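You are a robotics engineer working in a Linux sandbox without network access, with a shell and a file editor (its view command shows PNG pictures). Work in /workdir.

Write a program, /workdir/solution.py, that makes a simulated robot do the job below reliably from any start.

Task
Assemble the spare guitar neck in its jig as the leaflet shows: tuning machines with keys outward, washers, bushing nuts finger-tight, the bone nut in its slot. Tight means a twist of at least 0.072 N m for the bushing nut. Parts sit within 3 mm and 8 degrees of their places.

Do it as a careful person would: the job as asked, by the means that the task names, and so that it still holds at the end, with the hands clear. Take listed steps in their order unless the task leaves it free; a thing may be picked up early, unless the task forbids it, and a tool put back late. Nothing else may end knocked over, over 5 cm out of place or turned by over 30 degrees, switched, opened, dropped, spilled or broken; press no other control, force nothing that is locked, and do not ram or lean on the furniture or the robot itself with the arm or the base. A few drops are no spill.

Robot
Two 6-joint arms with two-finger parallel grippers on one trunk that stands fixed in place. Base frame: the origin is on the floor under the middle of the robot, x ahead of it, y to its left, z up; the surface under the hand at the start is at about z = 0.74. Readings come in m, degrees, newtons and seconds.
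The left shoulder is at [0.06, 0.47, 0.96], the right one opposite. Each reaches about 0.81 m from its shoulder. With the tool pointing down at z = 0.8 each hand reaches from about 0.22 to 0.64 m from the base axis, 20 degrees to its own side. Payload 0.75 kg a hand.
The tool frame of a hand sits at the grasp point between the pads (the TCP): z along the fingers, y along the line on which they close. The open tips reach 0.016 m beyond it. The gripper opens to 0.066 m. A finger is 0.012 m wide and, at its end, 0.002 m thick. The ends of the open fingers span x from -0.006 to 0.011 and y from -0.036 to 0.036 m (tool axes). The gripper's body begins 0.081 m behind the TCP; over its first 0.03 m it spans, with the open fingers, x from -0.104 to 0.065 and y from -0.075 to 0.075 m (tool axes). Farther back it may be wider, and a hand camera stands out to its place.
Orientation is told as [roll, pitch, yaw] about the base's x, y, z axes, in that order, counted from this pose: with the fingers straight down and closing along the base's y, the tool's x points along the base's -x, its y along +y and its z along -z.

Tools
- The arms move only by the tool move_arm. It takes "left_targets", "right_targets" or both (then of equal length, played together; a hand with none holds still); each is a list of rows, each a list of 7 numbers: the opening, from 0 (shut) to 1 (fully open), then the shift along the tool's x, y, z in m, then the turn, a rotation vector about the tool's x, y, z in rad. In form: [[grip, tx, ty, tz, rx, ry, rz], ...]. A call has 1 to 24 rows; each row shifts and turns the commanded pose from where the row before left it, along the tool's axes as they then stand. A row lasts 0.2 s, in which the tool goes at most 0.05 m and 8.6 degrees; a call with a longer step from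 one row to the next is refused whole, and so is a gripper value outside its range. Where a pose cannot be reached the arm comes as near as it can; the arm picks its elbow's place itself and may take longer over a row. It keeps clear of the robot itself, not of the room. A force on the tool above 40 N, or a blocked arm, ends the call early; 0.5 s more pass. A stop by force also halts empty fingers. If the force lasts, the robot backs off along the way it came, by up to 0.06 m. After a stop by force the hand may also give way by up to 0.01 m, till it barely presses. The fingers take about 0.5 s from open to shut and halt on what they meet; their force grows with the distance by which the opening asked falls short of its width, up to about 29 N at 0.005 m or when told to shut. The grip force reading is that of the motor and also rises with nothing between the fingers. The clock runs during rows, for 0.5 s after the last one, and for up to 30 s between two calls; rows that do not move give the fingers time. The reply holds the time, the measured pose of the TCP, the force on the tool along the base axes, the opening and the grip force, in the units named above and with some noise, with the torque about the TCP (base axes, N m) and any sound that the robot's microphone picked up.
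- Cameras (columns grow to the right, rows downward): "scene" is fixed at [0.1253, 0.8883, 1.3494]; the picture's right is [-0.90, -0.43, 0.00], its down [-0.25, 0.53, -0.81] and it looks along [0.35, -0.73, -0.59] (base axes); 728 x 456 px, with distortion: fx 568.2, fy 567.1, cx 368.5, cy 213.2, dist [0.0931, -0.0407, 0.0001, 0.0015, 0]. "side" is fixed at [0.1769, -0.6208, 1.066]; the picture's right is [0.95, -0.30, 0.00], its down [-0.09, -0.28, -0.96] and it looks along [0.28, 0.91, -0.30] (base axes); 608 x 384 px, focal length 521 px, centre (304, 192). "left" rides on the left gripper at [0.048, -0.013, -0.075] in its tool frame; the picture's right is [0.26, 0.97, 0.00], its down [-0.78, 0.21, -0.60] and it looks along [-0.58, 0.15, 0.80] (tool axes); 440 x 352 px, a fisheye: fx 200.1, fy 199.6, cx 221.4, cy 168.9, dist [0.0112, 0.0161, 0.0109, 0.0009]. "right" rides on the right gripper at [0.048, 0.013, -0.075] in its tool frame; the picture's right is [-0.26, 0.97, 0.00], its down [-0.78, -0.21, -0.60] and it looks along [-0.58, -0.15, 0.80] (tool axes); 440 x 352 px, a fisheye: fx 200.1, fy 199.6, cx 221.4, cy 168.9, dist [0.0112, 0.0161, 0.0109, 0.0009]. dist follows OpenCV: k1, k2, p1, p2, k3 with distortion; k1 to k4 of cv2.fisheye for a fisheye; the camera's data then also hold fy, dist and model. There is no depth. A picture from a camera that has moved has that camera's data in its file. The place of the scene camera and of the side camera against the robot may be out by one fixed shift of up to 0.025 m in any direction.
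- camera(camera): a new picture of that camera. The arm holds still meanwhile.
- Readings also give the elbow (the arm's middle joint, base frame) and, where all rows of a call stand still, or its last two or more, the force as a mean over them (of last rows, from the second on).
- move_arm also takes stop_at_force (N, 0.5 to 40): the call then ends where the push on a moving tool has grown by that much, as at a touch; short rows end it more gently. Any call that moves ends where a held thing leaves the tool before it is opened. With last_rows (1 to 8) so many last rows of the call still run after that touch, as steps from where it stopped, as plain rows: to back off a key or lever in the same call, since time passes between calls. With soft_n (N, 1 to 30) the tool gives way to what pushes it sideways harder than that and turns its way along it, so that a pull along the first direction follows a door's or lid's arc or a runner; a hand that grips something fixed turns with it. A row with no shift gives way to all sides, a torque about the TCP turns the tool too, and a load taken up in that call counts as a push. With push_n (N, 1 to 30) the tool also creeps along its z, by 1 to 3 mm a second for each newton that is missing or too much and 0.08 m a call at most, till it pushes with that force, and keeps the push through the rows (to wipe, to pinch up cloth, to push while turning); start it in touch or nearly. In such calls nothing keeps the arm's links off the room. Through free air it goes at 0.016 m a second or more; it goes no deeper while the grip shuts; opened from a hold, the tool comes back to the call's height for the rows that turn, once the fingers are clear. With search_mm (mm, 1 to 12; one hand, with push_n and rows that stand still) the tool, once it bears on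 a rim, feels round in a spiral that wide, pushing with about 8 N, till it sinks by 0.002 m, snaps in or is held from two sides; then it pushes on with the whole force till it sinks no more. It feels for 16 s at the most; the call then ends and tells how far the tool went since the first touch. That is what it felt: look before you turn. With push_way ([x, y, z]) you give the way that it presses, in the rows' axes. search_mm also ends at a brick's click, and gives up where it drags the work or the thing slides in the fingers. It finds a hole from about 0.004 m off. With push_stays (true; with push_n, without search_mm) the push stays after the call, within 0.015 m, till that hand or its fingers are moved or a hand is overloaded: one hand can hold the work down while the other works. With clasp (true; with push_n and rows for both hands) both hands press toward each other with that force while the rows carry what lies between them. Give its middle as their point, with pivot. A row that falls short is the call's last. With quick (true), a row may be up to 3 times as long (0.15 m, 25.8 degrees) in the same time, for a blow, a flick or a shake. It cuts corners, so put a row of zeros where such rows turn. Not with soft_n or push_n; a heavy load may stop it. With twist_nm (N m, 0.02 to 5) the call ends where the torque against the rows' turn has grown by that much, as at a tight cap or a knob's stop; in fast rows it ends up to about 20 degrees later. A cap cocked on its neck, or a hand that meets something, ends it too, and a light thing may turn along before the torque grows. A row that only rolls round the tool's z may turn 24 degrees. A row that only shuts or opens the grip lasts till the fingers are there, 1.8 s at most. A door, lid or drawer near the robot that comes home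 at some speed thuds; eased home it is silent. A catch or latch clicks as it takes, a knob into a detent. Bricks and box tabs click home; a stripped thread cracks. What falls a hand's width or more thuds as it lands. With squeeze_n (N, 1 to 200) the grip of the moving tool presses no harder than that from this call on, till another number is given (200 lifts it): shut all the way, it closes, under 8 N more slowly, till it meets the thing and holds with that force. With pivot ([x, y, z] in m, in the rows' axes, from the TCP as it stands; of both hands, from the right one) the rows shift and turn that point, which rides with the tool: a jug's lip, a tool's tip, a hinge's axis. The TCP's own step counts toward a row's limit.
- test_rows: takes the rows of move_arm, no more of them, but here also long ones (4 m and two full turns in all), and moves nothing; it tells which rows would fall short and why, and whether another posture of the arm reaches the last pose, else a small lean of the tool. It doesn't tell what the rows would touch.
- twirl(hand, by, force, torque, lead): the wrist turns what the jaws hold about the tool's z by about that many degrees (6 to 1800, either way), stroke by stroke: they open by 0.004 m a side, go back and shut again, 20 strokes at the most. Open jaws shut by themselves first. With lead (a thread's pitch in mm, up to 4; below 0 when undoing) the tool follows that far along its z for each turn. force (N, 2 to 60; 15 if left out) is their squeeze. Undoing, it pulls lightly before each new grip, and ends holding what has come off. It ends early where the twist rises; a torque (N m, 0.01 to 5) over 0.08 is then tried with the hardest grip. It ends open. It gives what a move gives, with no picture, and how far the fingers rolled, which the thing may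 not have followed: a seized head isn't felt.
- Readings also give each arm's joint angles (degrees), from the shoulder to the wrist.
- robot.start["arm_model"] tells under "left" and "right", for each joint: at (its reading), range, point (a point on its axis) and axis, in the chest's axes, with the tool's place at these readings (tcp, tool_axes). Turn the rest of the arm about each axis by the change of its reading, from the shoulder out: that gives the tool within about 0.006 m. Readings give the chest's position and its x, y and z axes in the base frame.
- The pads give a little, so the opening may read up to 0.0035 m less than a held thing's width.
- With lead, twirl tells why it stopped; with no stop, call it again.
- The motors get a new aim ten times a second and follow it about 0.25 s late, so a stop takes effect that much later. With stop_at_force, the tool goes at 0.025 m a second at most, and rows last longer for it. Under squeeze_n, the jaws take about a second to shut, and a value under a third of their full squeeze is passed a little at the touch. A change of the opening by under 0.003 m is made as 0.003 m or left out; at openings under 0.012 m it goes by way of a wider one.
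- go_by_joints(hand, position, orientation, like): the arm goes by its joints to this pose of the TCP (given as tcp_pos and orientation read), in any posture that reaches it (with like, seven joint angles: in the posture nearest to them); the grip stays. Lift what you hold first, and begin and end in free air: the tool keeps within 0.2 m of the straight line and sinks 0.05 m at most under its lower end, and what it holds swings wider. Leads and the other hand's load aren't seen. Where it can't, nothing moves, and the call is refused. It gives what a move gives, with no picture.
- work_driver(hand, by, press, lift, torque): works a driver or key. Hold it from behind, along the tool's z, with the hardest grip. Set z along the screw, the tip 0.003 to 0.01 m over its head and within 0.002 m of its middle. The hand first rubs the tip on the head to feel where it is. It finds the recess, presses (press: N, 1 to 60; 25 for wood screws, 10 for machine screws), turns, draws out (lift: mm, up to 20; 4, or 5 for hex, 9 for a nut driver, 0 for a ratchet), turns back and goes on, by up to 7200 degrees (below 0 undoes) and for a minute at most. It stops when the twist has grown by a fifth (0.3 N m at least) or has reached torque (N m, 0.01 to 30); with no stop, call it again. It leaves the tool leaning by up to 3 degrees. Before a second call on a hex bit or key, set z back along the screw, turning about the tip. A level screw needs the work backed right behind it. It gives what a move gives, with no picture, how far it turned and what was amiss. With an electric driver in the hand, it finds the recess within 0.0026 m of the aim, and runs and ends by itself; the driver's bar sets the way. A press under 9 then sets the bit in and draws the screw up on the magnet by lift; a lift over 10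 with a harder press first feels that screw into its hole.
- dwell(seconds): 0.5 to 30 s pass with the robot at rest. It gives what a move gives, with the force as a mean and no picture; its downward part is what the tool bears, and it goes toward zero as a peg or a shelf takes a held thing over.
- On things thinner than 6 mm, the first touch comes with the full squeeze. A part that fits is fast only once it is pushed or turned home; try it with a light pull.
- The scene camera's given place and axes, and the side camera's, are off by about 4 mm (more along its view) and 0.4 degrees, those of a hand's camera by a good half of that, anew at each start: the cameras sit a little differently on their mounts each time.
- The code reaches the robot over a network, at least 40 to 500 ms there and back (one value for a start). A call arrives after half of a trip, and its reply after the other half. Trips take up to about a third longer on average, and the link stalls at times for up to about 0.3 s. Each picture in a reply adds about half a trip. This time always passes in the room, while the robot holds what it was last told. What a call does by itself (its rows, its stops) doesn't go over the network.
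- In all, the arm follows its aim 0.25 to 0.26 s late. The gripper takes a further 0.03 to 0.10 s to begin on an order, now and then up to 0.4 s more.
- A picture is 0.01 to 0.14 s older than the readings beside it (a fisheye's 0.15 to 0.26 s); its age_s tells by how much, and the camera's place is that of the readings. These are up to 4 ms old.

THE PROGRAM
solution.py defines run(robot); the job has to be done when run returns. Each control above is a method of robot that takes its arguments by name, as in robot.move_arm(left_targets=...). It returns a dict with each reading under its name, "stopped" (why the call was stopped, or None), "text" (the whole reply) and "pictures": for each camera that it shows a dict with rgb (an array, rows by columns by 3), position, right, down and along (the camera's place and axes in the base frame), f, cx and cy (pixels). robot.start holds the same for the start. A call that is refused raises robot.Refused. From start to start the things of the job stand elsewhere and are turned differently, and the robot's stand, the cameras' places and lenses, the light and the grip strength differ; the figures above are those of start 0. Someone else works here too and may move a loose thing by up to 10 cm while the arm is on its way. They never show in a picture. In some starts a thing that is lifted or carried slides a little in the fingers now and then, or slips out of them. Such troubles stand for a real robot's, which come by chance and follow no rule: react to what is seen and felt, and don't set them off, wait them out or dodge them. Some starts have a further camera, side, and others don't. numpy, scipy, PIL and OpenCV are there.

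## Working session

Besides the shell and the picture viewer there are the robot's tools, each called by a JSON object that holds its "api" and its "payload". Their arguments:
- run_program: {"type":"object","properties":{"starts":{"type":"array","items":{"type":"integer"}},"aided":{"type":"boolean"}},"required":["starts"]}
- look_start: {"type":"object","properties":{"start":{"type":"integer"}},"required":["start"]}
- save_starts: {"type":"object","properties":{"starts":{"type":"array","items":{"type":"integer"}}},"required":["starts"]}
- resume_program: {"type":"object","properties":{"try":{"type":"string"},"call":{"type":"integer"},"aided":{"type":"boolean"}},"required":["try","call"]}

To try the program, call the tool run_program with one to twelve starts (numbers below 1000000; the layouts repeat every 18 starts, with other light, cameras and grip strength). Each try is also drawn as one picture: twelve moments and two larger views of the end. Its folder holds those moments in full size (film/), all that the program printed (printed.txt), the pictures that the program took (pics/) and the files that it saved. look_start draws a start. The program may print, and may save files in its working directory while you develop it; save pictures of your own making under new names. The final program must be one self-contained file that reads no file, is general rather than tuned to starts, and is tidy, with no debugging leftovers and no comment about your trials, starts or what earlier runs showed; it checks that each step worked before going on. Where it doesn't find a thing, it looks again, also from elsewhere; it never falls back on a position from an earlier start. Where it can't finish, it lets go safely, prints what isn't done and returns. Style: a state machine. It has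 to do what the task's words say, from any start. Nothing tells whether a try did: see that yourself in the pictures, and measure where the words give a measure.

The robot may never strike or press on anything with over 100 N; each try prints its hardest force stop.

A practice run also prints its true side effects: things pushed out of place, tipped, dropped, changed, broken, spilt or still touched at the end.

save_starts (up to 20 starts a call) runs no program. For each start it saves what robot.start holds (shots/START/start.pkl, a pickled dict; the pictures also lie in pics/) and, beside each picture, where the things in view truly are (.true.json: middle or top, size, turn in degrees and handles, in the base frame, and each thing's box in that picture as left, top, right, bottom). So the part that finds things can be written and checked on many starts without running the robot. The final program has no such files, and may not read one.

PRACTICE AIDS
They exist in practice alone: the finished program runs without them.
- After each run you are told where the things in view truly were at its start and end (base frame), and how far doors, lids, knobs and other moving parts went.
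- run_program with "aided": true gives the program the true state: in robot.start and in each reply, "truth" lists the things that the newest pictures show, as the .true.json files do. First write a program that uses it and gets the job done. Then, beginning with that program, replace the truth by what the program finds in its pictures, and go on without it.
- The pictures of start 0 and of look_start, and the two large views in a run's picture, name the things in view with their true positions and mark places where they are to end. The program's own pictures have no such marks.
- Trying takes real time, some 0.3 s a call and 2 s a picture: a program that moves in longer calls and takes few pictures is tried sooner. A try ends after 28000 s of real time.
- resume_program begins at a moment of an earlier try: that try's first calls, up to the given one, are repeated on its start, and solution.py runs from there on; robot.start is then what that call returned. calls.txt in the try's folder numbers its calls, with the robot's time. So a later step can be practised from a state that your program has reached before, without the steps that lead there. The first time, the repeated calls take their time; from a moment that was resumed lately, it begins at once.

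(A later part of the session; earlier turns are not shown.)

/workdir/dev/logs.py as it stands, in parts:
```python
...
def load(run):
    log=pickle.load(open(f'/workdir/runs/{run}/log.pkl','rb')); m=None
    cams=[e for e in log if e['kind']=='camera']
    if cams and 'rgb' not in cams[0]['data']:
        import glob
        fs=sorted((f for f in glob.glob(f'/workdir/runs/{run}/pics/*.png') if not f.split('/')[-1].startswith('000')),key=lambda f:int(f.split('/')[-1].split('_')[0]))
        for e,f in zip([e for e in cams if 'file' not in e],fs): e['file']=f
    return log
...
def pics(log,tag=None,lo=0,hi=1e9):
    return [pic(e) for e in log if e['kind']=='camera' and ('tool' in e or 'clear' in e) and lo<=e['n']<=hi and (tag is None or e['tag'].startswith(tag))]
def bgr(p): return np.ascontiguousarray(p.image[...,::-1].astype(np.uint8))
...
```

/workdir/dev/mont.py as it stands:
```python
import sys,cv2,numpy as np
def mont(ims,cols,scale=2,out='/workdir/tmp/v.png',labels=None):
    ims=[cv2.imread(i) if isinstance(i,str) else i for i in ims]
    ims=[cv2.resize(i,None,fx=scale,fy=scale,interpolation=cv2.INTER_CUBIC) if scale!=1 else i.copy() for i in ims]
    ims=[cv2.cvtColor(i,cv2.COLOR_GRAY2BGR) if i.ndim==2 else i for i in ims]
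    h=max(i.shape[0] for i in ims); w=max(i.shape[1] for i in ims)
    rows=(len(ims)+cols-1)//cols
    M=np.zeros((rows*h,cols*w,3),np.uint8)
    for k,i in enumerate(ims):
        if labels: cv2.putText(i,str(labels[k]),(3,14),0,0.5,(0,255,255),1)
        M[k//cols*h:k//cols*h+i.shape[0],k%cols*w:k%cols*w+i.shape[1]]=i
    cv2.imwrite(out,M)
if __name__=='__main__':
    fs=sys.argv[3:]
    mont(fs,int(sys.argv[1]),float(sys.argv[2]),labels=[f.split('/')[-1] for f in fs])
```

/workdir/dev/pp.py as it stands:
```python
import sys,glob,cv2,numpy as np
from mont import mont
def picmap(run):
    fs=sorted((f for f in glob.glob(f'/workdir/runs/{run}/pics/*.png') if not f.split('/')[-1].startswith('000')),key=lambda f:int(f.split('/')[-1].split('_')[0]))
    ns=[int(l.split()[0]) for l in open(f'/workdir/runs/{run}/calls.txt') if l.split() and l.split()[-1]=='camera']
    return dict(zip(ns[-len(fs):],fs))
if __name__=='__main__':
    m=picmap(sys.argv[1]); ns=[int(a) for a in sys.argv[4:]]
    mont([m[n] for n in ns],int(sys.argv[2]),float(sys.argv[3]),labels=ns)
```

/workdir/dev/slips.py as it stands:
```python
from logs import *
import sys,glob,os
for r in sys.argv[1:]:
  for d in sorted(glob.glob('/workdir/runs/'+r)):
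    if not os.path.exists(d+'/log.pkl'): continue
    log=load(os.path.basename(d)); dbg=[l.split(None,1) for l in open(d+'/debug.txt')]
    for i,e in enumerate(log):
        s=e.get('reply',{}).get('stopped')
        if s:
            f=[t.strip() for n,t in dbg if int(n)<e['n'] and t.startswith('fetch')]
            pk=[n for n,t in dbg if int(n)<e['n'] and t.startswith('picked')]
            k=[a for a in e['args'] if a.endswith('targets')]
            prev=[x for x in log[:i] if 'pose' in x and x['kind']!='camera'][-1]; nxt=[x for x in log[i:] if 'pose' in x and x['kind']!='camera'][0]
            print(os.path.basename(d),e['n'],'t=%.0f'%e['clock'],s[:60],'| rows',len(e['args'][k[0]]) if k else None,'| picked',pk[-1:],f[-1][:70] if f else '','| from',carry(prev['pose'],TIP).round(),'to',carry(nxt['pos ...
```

```bash
cd /workdir; dev/py dev/slips.py '052_*' 2>&1 | cut -c1-200 | head -20; grep -n "lost a" runs/052_*/debug.txt; cat > tmp/v.py <<'EOF'
from logs import *
ims=[]
for run,ns in (('056_start4',(270,273,336)),('056_start13',(130,133))):
    for p in pics(load(run)):
        if p.n in ns: ims.append(bgr(p))
ims.append(ims[0]*0)
cv2.imwrite('tmp/v.png',cv2.resize(np.vstack([np.hstack(ims[:3]),np.hstack(ims[3:])]),None,fx=1.3,fy=1.3))
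EOF
dev/py tmp/v.py
```

```text
052_start11 167 t=368 stopped in row 5 (left hand): the held thing left the tool;  | rows 24 | picked ['164'] fetch tuning machine [-168.6  475.1    0. ] 0 (23.0, -40.0) left -16 [ | from [-167.  475.
052_start4 481 t=864 stopped in row 6 (left hand): the held thing left the tool;  | rows 14 | picked ['430'] fetch tuning machine [-22.8 -38.9  19.1] 8 (-23.0, -40.0) right 15 Non | from [-60.  -9. 12
052_start4 812 t=1480 stopped in row 6 (left hand): the held thing left the tool;  | rows 13 | picked ['809'] fetch washer [-132.   140.2    7.7] 0 (-23.0, 40.0) left 0 None | from [-132.  140.   23.]
052_start4 840 t=1522 stopped in row 9 (left hand): the held thing left the tool;  | rows 18 | picked ['837'] fetch washer [-100.9  116.     7.7] 0 (-23.0, 40.0) left 0 None | from [-102.  116.   21.]
052_start4 929 t=1656 stopped in row 5 (right hand): the held thing left the tool; | rows 5 | picked ['928'] fetch washer [-142.    35.9    7.7] 0 (-23.0, -40.0) right 0 None | from [-141.   36.    8.
052_start5 133 t=220 stopped in row 5 (right hand): the held thing left the tool; | rows 19 | picked ['130'] fetch tuning machine [-189.4  253.6    0. ] 0 (23.0, 40.0) right -16 N | from [-189.  254. 
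052_start8 795 t=1275 stopped in row 3 (right hand): the held thing left the tool; | rows 3 | picked ['765'] fetch washer [-133.    34.7    7.7] 0 (23.0, -40.0) right 0 None | from [-133.   33.    8.]
052_start8 998 t=1540 stopped in row 4 (left hand): the held thing left the tool;  | rows 18 | picked ['978'] fetch bushing nut [ 69.5 371.7  -0. ] 0 (-23.0, 40.0) left 28 None | from [-22.  34.  59.]
052_start8 1080 t=1620 stopped in row 7 (left hand): the held thing left the tool;  | rows 15 | picked ['1024'] fetch bushing nut [ 71.9 243.    0. ] 0 (-23.0, 0.0) left 36 None | from [-22.  -1.  55.
```

View /workdir/tmp/v.png

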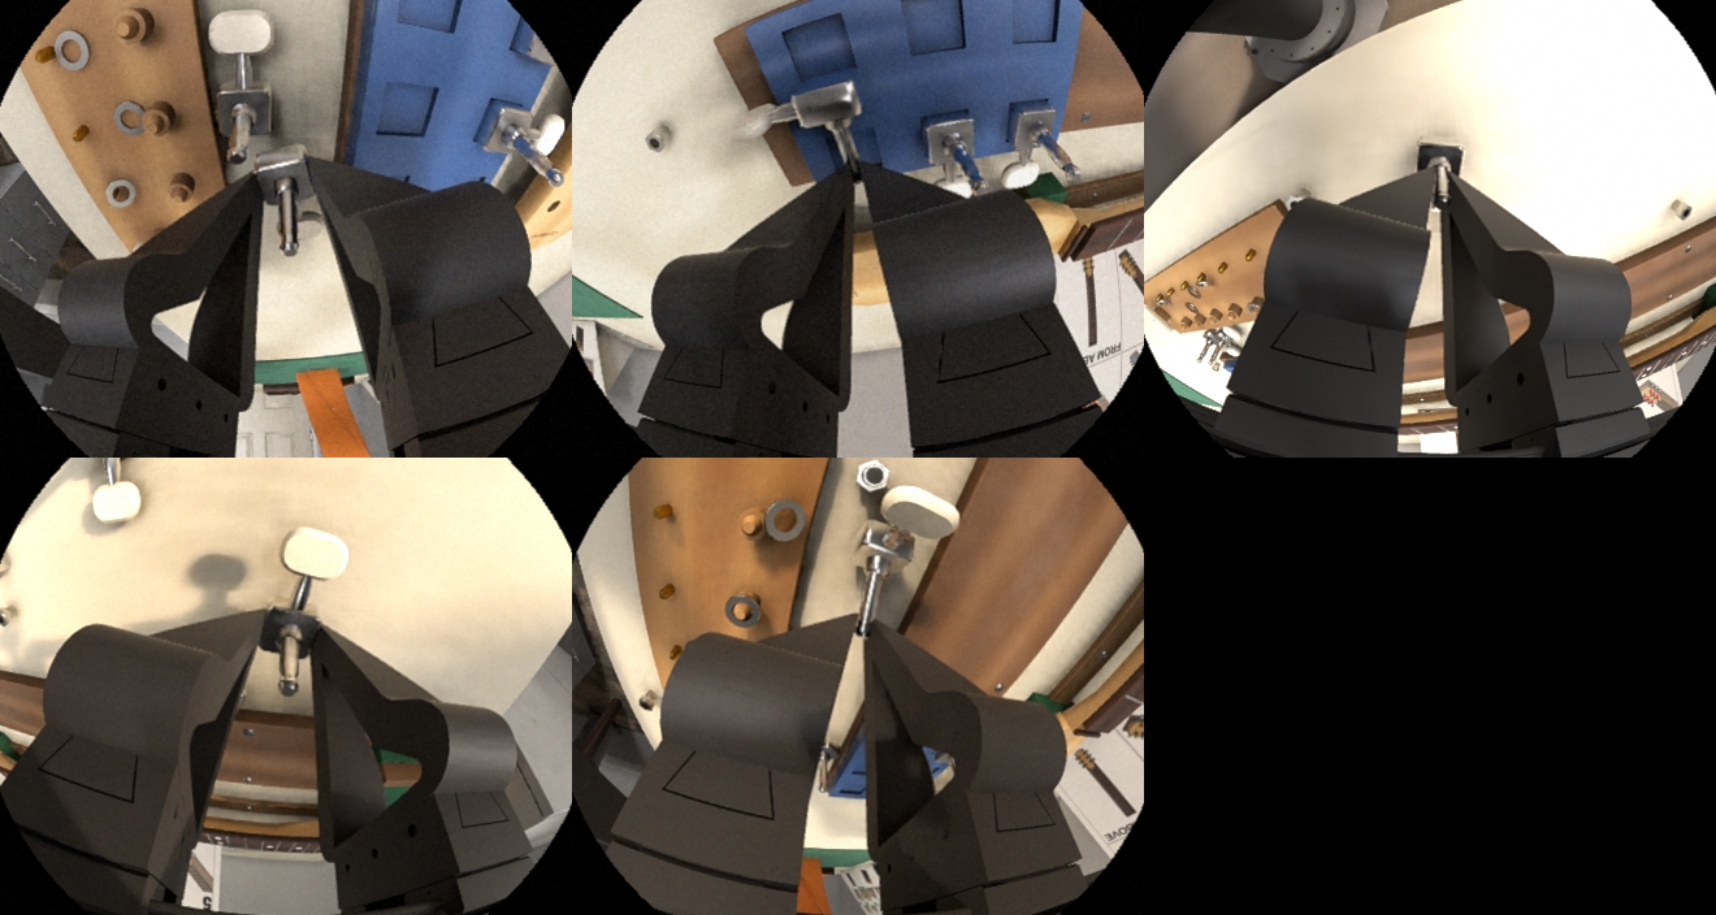

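```bash
cd /workdir; wc -l src/*; cat src/a_geometry.py src/b_kit.py
```

```text
   216 src/a_geometry.py
   279 src/b_kit.py
   292 src/c_hand.py
   312 src/d_arm.py
   255 src/e_parts.py
   280 src/f_shop.py
   241 src/g_skills.py
   151 src/h_neck.py
   172 src/i_fasten.py
    65 src/j_bone.py
   134 src/k_survey.py
    79 src/l_finder.py
   129 src/m_job.py
  2605 total
"""Assemble the spare guitar neck in its jig.

Lengths are in millimetres and poses are 4 x 4 matrices. The world frame is the jig's: its origin lies on the
table under the middle of the pocket plate, y points to the heel's cradle and z up.
"""
import copy
import functools
import itertools

import cv2
import numpy as np
from scipy.optimize import linear_sum_assignment
from scipy.spatial.transform import Rotation

X, Y, Z = np.eye(3)


class Trouble(Exception):
    """A step did not work out; it may be tried again."""


class Stopped(Trouble):
    """The robot ended a move early."""


class Missing(Trouble):
    """No part of the kind that comes next is known."""


# ---------------------------------------------------------------- poses

def shift(x=0.0, y=0.0, z=0.0):
    pose = np.eye(4)
    pose[:3, 3] = x, y, z
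    return pose


def turn(axis, degrees):
    pose = np.eye(4)
    pose[:3, :3] = cv2.Rodrigues(np.radians(degrees) * np.asarray(axis, float))[0]
    return pose


def inverse(pose):
    result = np.eye(4)
    result[:3, :3] = pose[:3, :3].T
    result[:3, 3] = -pose[:3, 3] @ pose[:3, :3]
    return result


def carry(pose, points):
    return np.asarray(points, float) @ pose[:3, :3].T + pose[:3, 3]


def nudge(pose, step):
    """Shift a pose and turn it about its own origin; the six numbers are along the outer axes."""
    result = pose.copy()
    result[:3, :3] = cv2.Rodrigues(np.asarray(step[3:], float))[0] @ pose[:3, :3]
    result[:3, 3] += step[:3]
    return result


def step_between(start, end):
    """The step with which nudge takes start to end."""
    return np.r_[end[:3, 3] - start[:3, 3], Rotation.from_matrix(end[:3, :3] @ start[:3, :3].T).as_rotvec()]


def heading(pose):
    return np.degrees(np.arctan2(pose[1, 0], pose[0, 0]))


def tilt_of(pose):
    return np.degrees(np.arccos(np.clip(pose[2, 2], -1, 1)))


def wrap(degrees, period=360.0):
    return (degrees + period / 2) % period - period / 2


def upright(x, y, z, yaw=0.0):
    return shift(x, y, z) @ turn(Z, yaw)


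def pointing(yaw, lean):
    """A tool that points down and, by lean degrees, toward yaw. The fingers close across that way."""
    return turn(Z, yaw) @ turn(Y, 180 - lean)


def norm(vectors):
    return np.linalg.norm(vectors, axis=-1)


# ---------------------------------------------------------------- pictures

def sample(image, pixels, interpolation):
    flat = np.asarray(pixels, np.float32).reshape(-1, 2)
    padded = np.resize(flat, (-(-len(flat) // 512), 512, 2))
    values = cv2.remap(image, padded, None, interpolation, borderMode=cv2.BORDER_REPLICATE)
    return values.reshape(-1, 3)[:len(flat)].reshape(np.shape(pixels)[:-1] + (3,))


class Picture:
    """One picture with its lens and the pose of its camera."""

    def __init__(self, data):
        self.image = np.asarray(data['rgb'], np.float32)
        self.focal = np.array([data['f'], data.get('fy', data['f'])])
        self.centre = np.array([data['cx'], data['cy']]) - 0.5
        self.fisheye = data.get('model') == 'fisheye'
        self.distortion = data.get('dist', [0.0] * 5)
        self.pose = shift(*1000 * np.array(data['position']))
        self.pose[:3, :3] = Rotation.from_matrix(np.array([data['right'], data['down'], data['along']]).T).as_matrix()
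        rows, columns = np.indices(self.image.shape[:2])
        self.clear = np.hypot(columns - self.centre[0], rows - self.centre[1]) < (
            1.11 * self.focal[0] if self.fisheye else np.inf)
        self.gain = self._gain()

    @property
    def eye(self):
        return self.pose[:3, 3]

    def _gain(self):
        """Logarithm of the exposure and colour cast, read off the pale table."""
        pixels = self.image[::3, ::3].reshape(-1, 3)
        logs = np.log(pixels + 8)
        warmth, light = logs[:, 0] - logs[:, 2], logs.mean(1)
        pale = (light > np.percentile(light, 60)) & (warmth > -0.1) & (warmth < 0.42) & (pixels.max(1) < 250)
        if pale.sum() < 100:
            return np.zeros(3)
        pale &= (warmth >= np.percentile(warmth[pale], 30)) & (light >= np.percentile(light[pale], 30))
        return np.median(logs[pale], 0) - COLOURS['table']

    def _bend(self, angle):
        k, square = self.distortion, angle * angle
        return 1 + square * (k[0] + square * (k[1] + square * (k[2] + square * k[3])))

    def project(self, points, pose=None):
        pose = self.pose if pose is None else pose
        local = (np.asarray(points, float) - pose[:3, 3]) @ pose[:3, :3]
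        if self.fisheye:
            radius = norm(local[..., :2]) + 1e-9
            angle = np.arctan2(radius, local[..., 2])
            return local[..., :2] * (angle * self._bend(angle) / radius)[..., None] * self.focal + self.centre
        flat = np.clip(local[..., :2] / np.maximum(local[..., 2:], 1e-6), -1, 1)
        square = (flat * flat).sum(-1, keepdims=True)
        return flat * (1 + square * (self.distortion[0] + square * self.distortion[1])) * self.focal + self.centre

    def rays(self, pixels):
        """Directions of sight through pixels of a hand's camera."""
        flat = (np.asarray(pixels, float) - self.centre) / self.focal
        radius = norm(flat) + 1e-9
        angle = radius
        for _ in range(5):
            angle = radius / self._bend(np.minimum(angle, 1.5))
        local = np.concatenate([flat * (np.sin(angle) / radius)[..., None], np.cos(angle)[..., None]], -1)
        return local @ self.pose[:3, :3].T

    def on_level(self, pixels, height):
        rays = self.rays(pixels)
        return self.eye + rays * ((height - self.eye[2]) / rays[..., 2:])

    def read(self, pixels):
        """Colours at pixels, in an array of their shape."""
        return np.maximum(sample(self.image, pixels, cv2.INTER_CUBIC), 0)

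    @functools.lru_cache(6)
    def _tensor(self):
        logs = cv2.GaussianBlur(np.log(self.image + 30), (0, 0), 0.6)
        logs = cv2.resize(logs, None, fx=2, fy=2, interpolation=cv2.INTER_CUBIC)
        right, down = (cv2.Sobel(logs, -1, *order, scale=0.25) for order in ((1, 0), (0, 1)))
        return np.stack([(right * right).mean(2), (right * down).mean(2), (down * down).mean(2)], -1)

    def clutter(self):
        """How strongly edges run in all directions near each pixel, as they do on a small part."""
        tensor = cv2.GaussianBlur(cv2.resize(self._tensor(), None, fx=0.5, fy=0.5, interpolation=cv2.INTER_AREA), (0, 0), 3)
        right, both, down = tensor.transpose(2, 0, 1)
        return np.sqrt(np.maximum((right + down) / 2 - np.hypot((right - down) / 2, both), 0))

    def view_of(self, points):
        """How well the picture shows these points: the nearer and the steeper, the better."""
        rays = self.eye - points
        return self.shows(self.project(points)) * (rays[..., 2] / norm(rays)) ** 6 * (200 / norm(rays)) ** 2

    def edges(self, pixels):
        """Products of the slopes of brightness at pixels: right by right, right by down and down by down."""
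        return sample(self._tensor(), 2 * pixels + 0.5, cv2.INTER_LINEAR)

    def balance(self, colours):
        """Logarithms of colours, freed from exposure and cast."""
        return np.log(colours + 8) - self.gain

    def shows(self, pixels, border=3):
        height, width = self.clear.shape
        columns, rows = np.rint(pixels[..., 0]).astype(int), np.rint(pixels[..., 1]).astype(int)
        inside = (columns >= border) & (columns < width - border) & (rows >= border) & (rows < height - border)
        return inside & self.clear[np.clip(rows, 0, height - 1), np.clip(columns, 0, width - 1)]

    def gradient(self, points, normals, pose=None):
        """How far the image of each point goes along its normal for a step of one mm along x, y and z."""
        pixels = self.project(points, pose)
        return np.stack([((self.project(points + 0.01 * axis, pose) - pixels) * normals).sum(-1) * 100
                         for axis in (X, Y, Z)], -1)


def colour_distance(logs, expected):
    """Squared distance of balanced colours, which forgives shade more than hue."""
    difference = logs - expected
    shade = difference.mean(-1)
    return ((difference - shade[..., None]) ** 2).sum(-1) / 0.16 ** 2 + (shade / 0.55) ** 2


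def summit(values, index):
    """Where, between the samples, the peak near index lies in each row of values."""
    rows = np.arange(len(index))
    before, peak, after = values[rows, index - 1], values[rows, index], values[rows, index + 1]
    return index + np.clip(0.5 * (before - after) / np.minimum(before - 2 * peak + after, -1e-6), -1, 1)


# ---------------------------------------------------------------- the kit's shapes
< truncated lines 268-274 >
...R, POCKET_HALF = 22.0, 19.4, 10.3
BOARD_TOP, PEG_SHOULDER, PEDESTAL = 7.7, 16.0, 15.3
REST_TOP = 22.0
HEAD_THICKNESS = 12.8
NECK_SEATED = shift(z=31.0)
SLOT, SLOT_FLOOR, LIP_TOP, FRETBOARD_TOP = (95.0, 100.3), 18.0, 21.2, 23.5


def pocket_pose(post):
    return upright(*post, POCKET_FLOOR, 0 if post[0] > 0 else 180)


def rectangle(x0, x1, y0, y1):
    return np.array([[x0, y0], [x1, y0], [x1, y1], [x0, y1]], float)


def circle(radius, count=12):
    angles = np.arange(count) * 2 * np.pi / count
    return radius * np.c_[np.cos(angles), np.sin(angles)]


class Prism:
    """An upright convex prism; a pit is one that is cut into the top of its host."""

    def __init__(self, outline, bottom, top, material=None, edges='', host=None):
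        self.outline, self.bottom, self.top = np.asarray(outline, float), bottom, top
        self.material, self.host = material, host
        sides = np.roll(self.outline, -1, 0) - self.outline
        walls = np.c_[sides[:, 1], -sides[:, 0], np.zeros(len(sides))] / norm(sides)[:, None]
        self.normals = np.r_[[Z, -Z], walls]
        self.levels = np.r_[top, -bottom, (walls[:, :2] * self.outline).sum(1)]
        self.upper, self.lower = (np.c_[self.outline, np.full(len(sides), level)] for level in (top, bottom))
        pairs = {'t': (self.upper, np.roll(self.upper, -1, 0)), 'b': (self.lower, np.roll(self.lower, -1, 0)),
                 'v': (self.lower, self.upper)}
        self.edges = [edge for kind in edges for edge in zip(*pairs[kind])]

    def crossing(self, eye, rays):
        """Distance and face at which each ray enters, and the same where it leaves."""
        slope = rays @ self.normals.T
        distance = (self.levels - self.normals @ eye) / np.where(np.abs(slope) < 1e-12, 1e-12, slope)
        entries, exits = np.where(slope < 0, distance, -np.inf), np.where(slope >= 0, distance, np.inf)
        return entries.max(1), entries.argmax(1), exits.min(1), exits.argmin(1)


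class Body:
    """A rigid thing made of prisms, with points strewn along the edges by which it is tracked.

    Its details count only as obstacles.
    """

    def __init__(self, prisms, details=()):
        self.prisms, self.pose = prisms, np.eye(4)
        self.solids = [prism for prism in prisms if prism.host is None] + list(details)
        self.corners = np.concatenate([np.r_[prism.lower, prism.upper] for prism in self.solids])
        points, ways = [np.zeros((0, 3))], [np.zeros((0, 3))]
        for start, end in (edge for prism in prisms for edge in prism.edges):
            count = int(np.ceil(norm(end - start)))
            points.append(start + (end - start) * (np.arange(count)[:, None] + 0.5) / count)
            ways.append(np.tile((end - start) / count, (count, 1)))
        self.points, self.ways = np.concatenate(points), np.concatenate(ways)


def make_jig():
    plate = Prism(rectangle(-40, 40, -62, 62), 10, PLATE_TOP, 'plate', 'tbv')
    pocket = rectangle(-POCKET_HALF, POCKET_HALF, -POCKET_HALF, POCKET_HALF)
    return Body([Prism(rectangle(-42, 42, -79.8, 582.2), 0, 10, 'jig', 'tbv'), plate,
                 Prism(rectangle(-40, 40, 511, 560.5), 10, 29.4, 'felt', 'tbv'),
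                 Prism(rectangle(-40, -32.7, 511, 560.5), 29.4, 42.6, 'jig', 'tbv'),
                 Prism(rectangle(32.7, 40, 511, 560.5), 29.4, 42.6, 'jig', 'tbv')]
                + [Prism(pocket + post, POCKET_FLOOR, PLATE_TOP, 'plate', 'tb', plate) for post in POSTS])


def make_board():
    """The parts board with its brass pins, its stepped pegs and the bone nut's pedestal."""
    rows = np.arange(-75, 106, 36)
    return Body([Prism(rectangle(-40, 40, -145, 145), 0, BOARD_TOP, 'board', 'tbv')],
                [Prism(circle(radius, 8) + (x, y), BOARD_TOP, top) for y in rows
                 for x, radius, top in ((-20, 2.3, 16), (20, 5.5, PEG_SHOULDER), (20, 3.3, 21))]
                + [Prism(rectangle(-9, 9, -118, -108), BOARD_TOP, 15)])


def make_neck():
    """The neck's origin lies under the headstock, in the middle of its six holes."""
    half = [(25.5, -83.4), (38.2, -66.2), (38.8, -15), (37.3, 57.8), (21.8, 89.8)]
    head = Prism([(0, -90.2)] + half + [(-x, y) for x, y in half[::-1]], 0, HEAD_THICKNESS, 'maple', 'tb')
    fretboard = [(21, SLOT[1]), (27.7, 570.7), (-27.7, 570.7), (-21, SLOT[1])]
    shaft = [(21, 89.8)] + fretboard[1:3] + [(-21, 89.8)]
    return Body([head, Prism(fretboard, SLOT_FLOOR, FRETBOARD_TOP, 'rosewood', 't'), Prism(shaft, 6, SLOT_FLOOR, 'maple'),
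                 Prism(rectangle(-21, 21, 91.5, SLOT[0]), SLOT_FLOOR, LIP_TOP, 'rosewood')])


def make_rest():
    return Body([Prism(rectangle(-33, 33, 60, 87), 0, REST_TOP, 'felt'),
                 Prism(rectangle(-33, 33, 510, 540), 0, REST_TOP, 'felt'),
                 Prism(rectangle(-21, 21, 85, 515), 0, 6, 'plank')])


def clearance(points, room, bodies):
    """How much more room than they need the points have from the bodies, up to 10 mm."""
    least = 10.0
    for body in bodies:
        local = carry(inverse(body.pose), points)
        low, high = local.min(0) - least - np.max(room), local.max(0) + least + np.max(room)
        for prism in body.solids:
            if (prism.upper.max(0) > low).all() and (prism.lower.min(0) < high).all():
                least = min(least, ((local @ prism.normals.T - prism.levels).max(1) - room).min())
    return least


def trace(bodies, eye, rays):
    """Number of the face that each ray meets (0 for the table), its colour and its distance."""
    distance = np.where(rays[:, 2] < -1e-3, eye[2] / np.maximum(-rays[:, 2], 1e-3), np.inf)
    face, colour = np.zeros(len(rays), int), np.tile(COLOURS['table'], (len(rays), 1))
    numbers = {}
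    for body in bodies:
        local_eye, local_rays = carry(inverse(body.pose), eye), rays @ body.pose[:3, :3]
        for prism in body.prisms:
            numbers[prism] = number = 32 * (len(numbers) + 1)
            if prism.host is None:
                near, entry, far, _ = prism.crossing(local_eye, local_rays)
                met = (near < far) & (near > 0) & (near < distance)
                distance[met], face[met] = near[met], number + entry[met]
                colour[met] = COLOURS[prism.material] - 0.45 * (entry[met, None] > 0)
            else:
                over = np.flatnonzero(face == numbers[prism.host])
                near, entry, far, way_out = prism.crossing(local_eye, local_rays[over])
                met = (near < far) & (entry == 0)
                face[over[met]] = number + way_out[met] * (prism.material != 'hole')
                colour[over[met]] = COLOURS[prism.material] - 0.2 - 0.6 * (way_out[met, None] > 1)
    return face, colour, distance


def visible_edges(picture, bodies, spacing=5.0, room=3.0):
    """Points on the bodies' edges that the picture should show well, with the colours on either side."""
    points = np.concatenate([carry(body.pose, body.points) for body in bodies])
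    ways = np.concatenate([body.ways @ body.pose[:3, :3].T for body in bodies])
    owner = np.concatenate([np.full(len(body.points), index) for index, body in enumerate(bodies)])
    pixels = picture.project(points)
    along = picture.project(points + ways) - pixels
    length = norm(along) + 1e-9
    chosen = np.diff(np.floor(np.cumsum(np.minimum(length, spacing)) / spacing), prepend=-1) > 0
    chosen &= picture.shows(pixels, 5)
    points, owner, pixels = points[chosen], owner[chosen], pixels[chosen]
    normals = along[chosen, ::-1] / length[chosen, None] * [-1, 1]
    across = np.array([-room, -room / 2, -0.15, 0.15, room / 2, room])
    rays = picture.rays(pixels[:, None] + across[:, None] * normals[:, None]).reshape(-1, 3)
    face, colour, distance = trace(bodies, picture.eye, rays)
    face, colour, distance = face.reshape(-1, 6), colour.reshape(-1, 6, 3), distance.reshape(-1, 6)
    good = (face[:, :3] == face[:, 2:3]).all(1) & (face[:, 3:] == face[:, 3:4]).all(1) & (face[:, 2] != face[:, 3])
    good &= np.abs(colour[:, 1] - colour[:, 4]).max(1) > 0.1
    good &= np.abs(distance[:, 2:4].min(1) - norm(points - picture.eye)) < 5
    return points[good], owner[good], pixels[good], normals[good], colour[good, 1], colour[good, 4]


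def match_edges(picture, pixels, normals, before, after, reach):
    """How far along its normal each edge is found, and how much that is to be trusted."""
    across = np.arange(-reach - 3, reach + 3.01, 0.5)
    line = pixels[:, None] + across[:, None] * normals[:, None]
    sideways = 1.5 * (normals[:, ::-1] * [1, -1])[:, None]
    profile = (picture.read(line - sideways) + picture.read(line) + picture.read(line + sideways)) / 3
    logs = picture.balance(profile)

    def mean(values, offsets):
        return sum(values[:, 6 + offset:len(across) - 6 + offset] for offset in offsets) / len(offsets)

    first, second = mean(logs, (-5, -4, -3)), mean(logs, (3, 4, 5))
    likeness = np.exp(-0.25 * (colour_distance(first, before[:, None]) + colour_distance(second, after[:, None])))
    change = (after - before)[:, None]
    likeness *= np.clip(((second - first) * change).sum(2) / (change ** 2).sum(2) / 0.6, 0, 1)
    way = np.exp(after) - np.exp(before)
    slope = ((mean(profile, (1, 2)) - mean(profile, (-2, -1))) * (way / norm(way)[:, None])[:, None]).sum(2)
    inner, places = slope[:, 1:-1], across[7:-7]
    peaks = (inner > slope[:, :-2]) & (inner >= slope[:, 2:]) & (inner > 4)
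    score = peaks * likeness[:, 1:-1] * np.sqrt(np.maximum(inner, 0)) * np.exp(-0.5 * (places / (0.8 * reach)) ** 2)
    best, rows = score.argmax(1) + 1, np.arange(len(pixels))
    trust = np.minimum(1, 2 * likeness[rows, best]) * np.clip(slope[rows, best] / 25, 0.1, 1)
    trust *= (score.max(1) > 0) & (likeness[rows, best] > 0.12)
    return across[6] + 0.5 * summit(slope, best), trust


def align(picture, bodies, covariance):
    """Move the camera and the bodies, whose steps have this covariance, till their edges lie on the picture's.

    Returns the steps, the information that the picture gave on them and the share of each body's edges that fit.
    """
    starts = [picture.pose] + [body.pose for body in bodies]
    prior = np.linalg.inv(covariance + 1e-12 * np.eye(len(covariance)))
    steps, reach, rounds = np.zeros(len(prior)), None, 0
    while rounds < 2:
        points, owner, pixels, normals, before, after = visible_edges(picture, bodies)
        if len(points) < 12:
            return steps, 0 * prior, [(0, 0)] * len(bodies)
        slope = picture.gradient(points, normals)
        jacobian = np.hstack([-slope, -np.cross(points - picture.eye, slope)]
                             + [np.c_[slope, np.cross(points - body.pose[:3, 3], slope)] * (owner == index)[:, None]
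                                for index, body in enumerate(bodies)])
        spread = np.percentile(np.sqrt(((jacobian @ covariance) * jacobian).sum(1)), 90)
        reach = np.clip(round(3 * spread), 3, 30) if reach is None else max(round(0.6 * reach), 3)
        rounds += reach == 3
        found, trust = match_edges(picture, pixels, normals, before, after, reach)
        change = np.zeros(len(prior))
        for scale in np.geomspace(reach, max(0.5, reach / 6), 8):
            weights = trust / (1 + ((found - jacobian @ change) / scale) ** 2) ** 2 / scale ** 2
            information = jacobian.T @ (jacobian * weights[:, None])
            change = np.linalg.solve(information + prior, jacobian.T @ (weights * found) - prior @ steps)
        steps = steps + change
        for index, thing in enumerate([picture] + bodies):
            thing.pose = nudge(starts[index], steps[6 * index:6 * index + 6])
    fits = (trust > 0) & (np.abs(found - jacobian @ change) < 0.8)
    return steps, information, [(fits[owner == index].sum(), (owner == index).sum()) for index in range(len(bodies))]


def likeness_map(pictures, points, material):
    """How much the pictures show a material's colour at these points."""
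    sums, weights = 0.3 * 0.02, 0.02
    for picture in pictures:
        pixels = picture.project(points)
        weight = picture.view_of(points) if picture.fisheye else picture.shows(pixels)
        sums = sums + weight * np.exp(-0.25 * colour_distance(picture.balance(picture.read(pixels)), COLOURS[material]))
        weights = weights + weight
    return (sums / weights).astype(np.float32)


def table_grid(area, cell):
    return np.stack(np.meshgrid(np.arange(area[0], area[1], cell), np.arange(area[2], area[3], cell), [0.0],
                                indexing='ij'), -1)[:, :, 0]


def search_body(pictures, body, level, area, yaws, taken=(), cell=4.0):
    """Slide and turn the colours of a body's top faces over the pictures, past the places that other bodies take.

    Returns the score and the pose of the best place.
    """
    grid = table_grid(area, cell)
    solids = sorted((prism for prism in body.prisms if prism.host is None and prism.edges), key=lambda prism: prism.top)
    free = surface(grid, taken) == 0
    layers = [likeness_map(pictures, grid, 'table')]
    layers += [likeness_map(pictures, grid + (level + prism.top) * Z, prism.material) * free for prism in solids]
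    corners = np.concatenate([prism.upper for prism in solids])
    middle = (corners.min(0) + corners.max(0)) / 2 * [1, 1, 0]

    def best_place(yaw):
        pose = turn(Z, yaw) @ shift(*-middle)
        half = np.ceil(np.abs(carry(pose, corners)[:, :2]).max(0) / cell).astype(int) + 4
        labels = np.zeros(2 * half + 1, np.uint8)
        for index, prism in enumerate(solids):
            outline = np.rint(16 * (carry(pose, prism.upper)[:, :2] / cell + half)[:, ::-1]).astype(np.int32)
            cv2.fillConvexPoly(labels, outline, index + 1, shift=4)
        masks = [(labels == 0) & (cv2.dilate(labels, np.ones((7, 7))) > 0)]
        masks += [labels == index + 1 for index in range(len(solids))]
        shares, score = np.sqrt([mask.sum() for mask in masks]), 1.0
        for layer, mask, share in zip(layers, masks, shares):
            mean = cv2.filter2D(layer, -1, mask.astype(np.float32) / max(share ** 2, 1), borderType=cv2.BORDER_CONSTANT)
            score = score * (np.maximum(mean, 0) + 0.02) ** (share / shares.sum())
        return float(score.max()), shift(*grid[np.unravel_index(score.argmax(), score.shape)] + level * Z) @ pose

    rough = max(map(best_place, yaws), key=lambda entry: entry[0])
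    return max(map(best_place, heading(rough[1]) + np.arange(-3, 3.1, 0.5)), key=lambda entry: entry[0])


def surface(points, bodies):
    """Height of the bodies' tops, or of the table, under these points."""
    heights = np.zeros(np.shape(points)[:-1])
    for body in bodies:
        local = carry(inverse(body.pose), points)
        for prism in body.prisms:
            if prism.host is None:
                inside = (local @ prism.normals[2:].T - prism.levels[2:]).max(-1) < 0
                heights = np.maximum(heights, inside * (body.pose[2, 3] + prism.top))
    return heights
```

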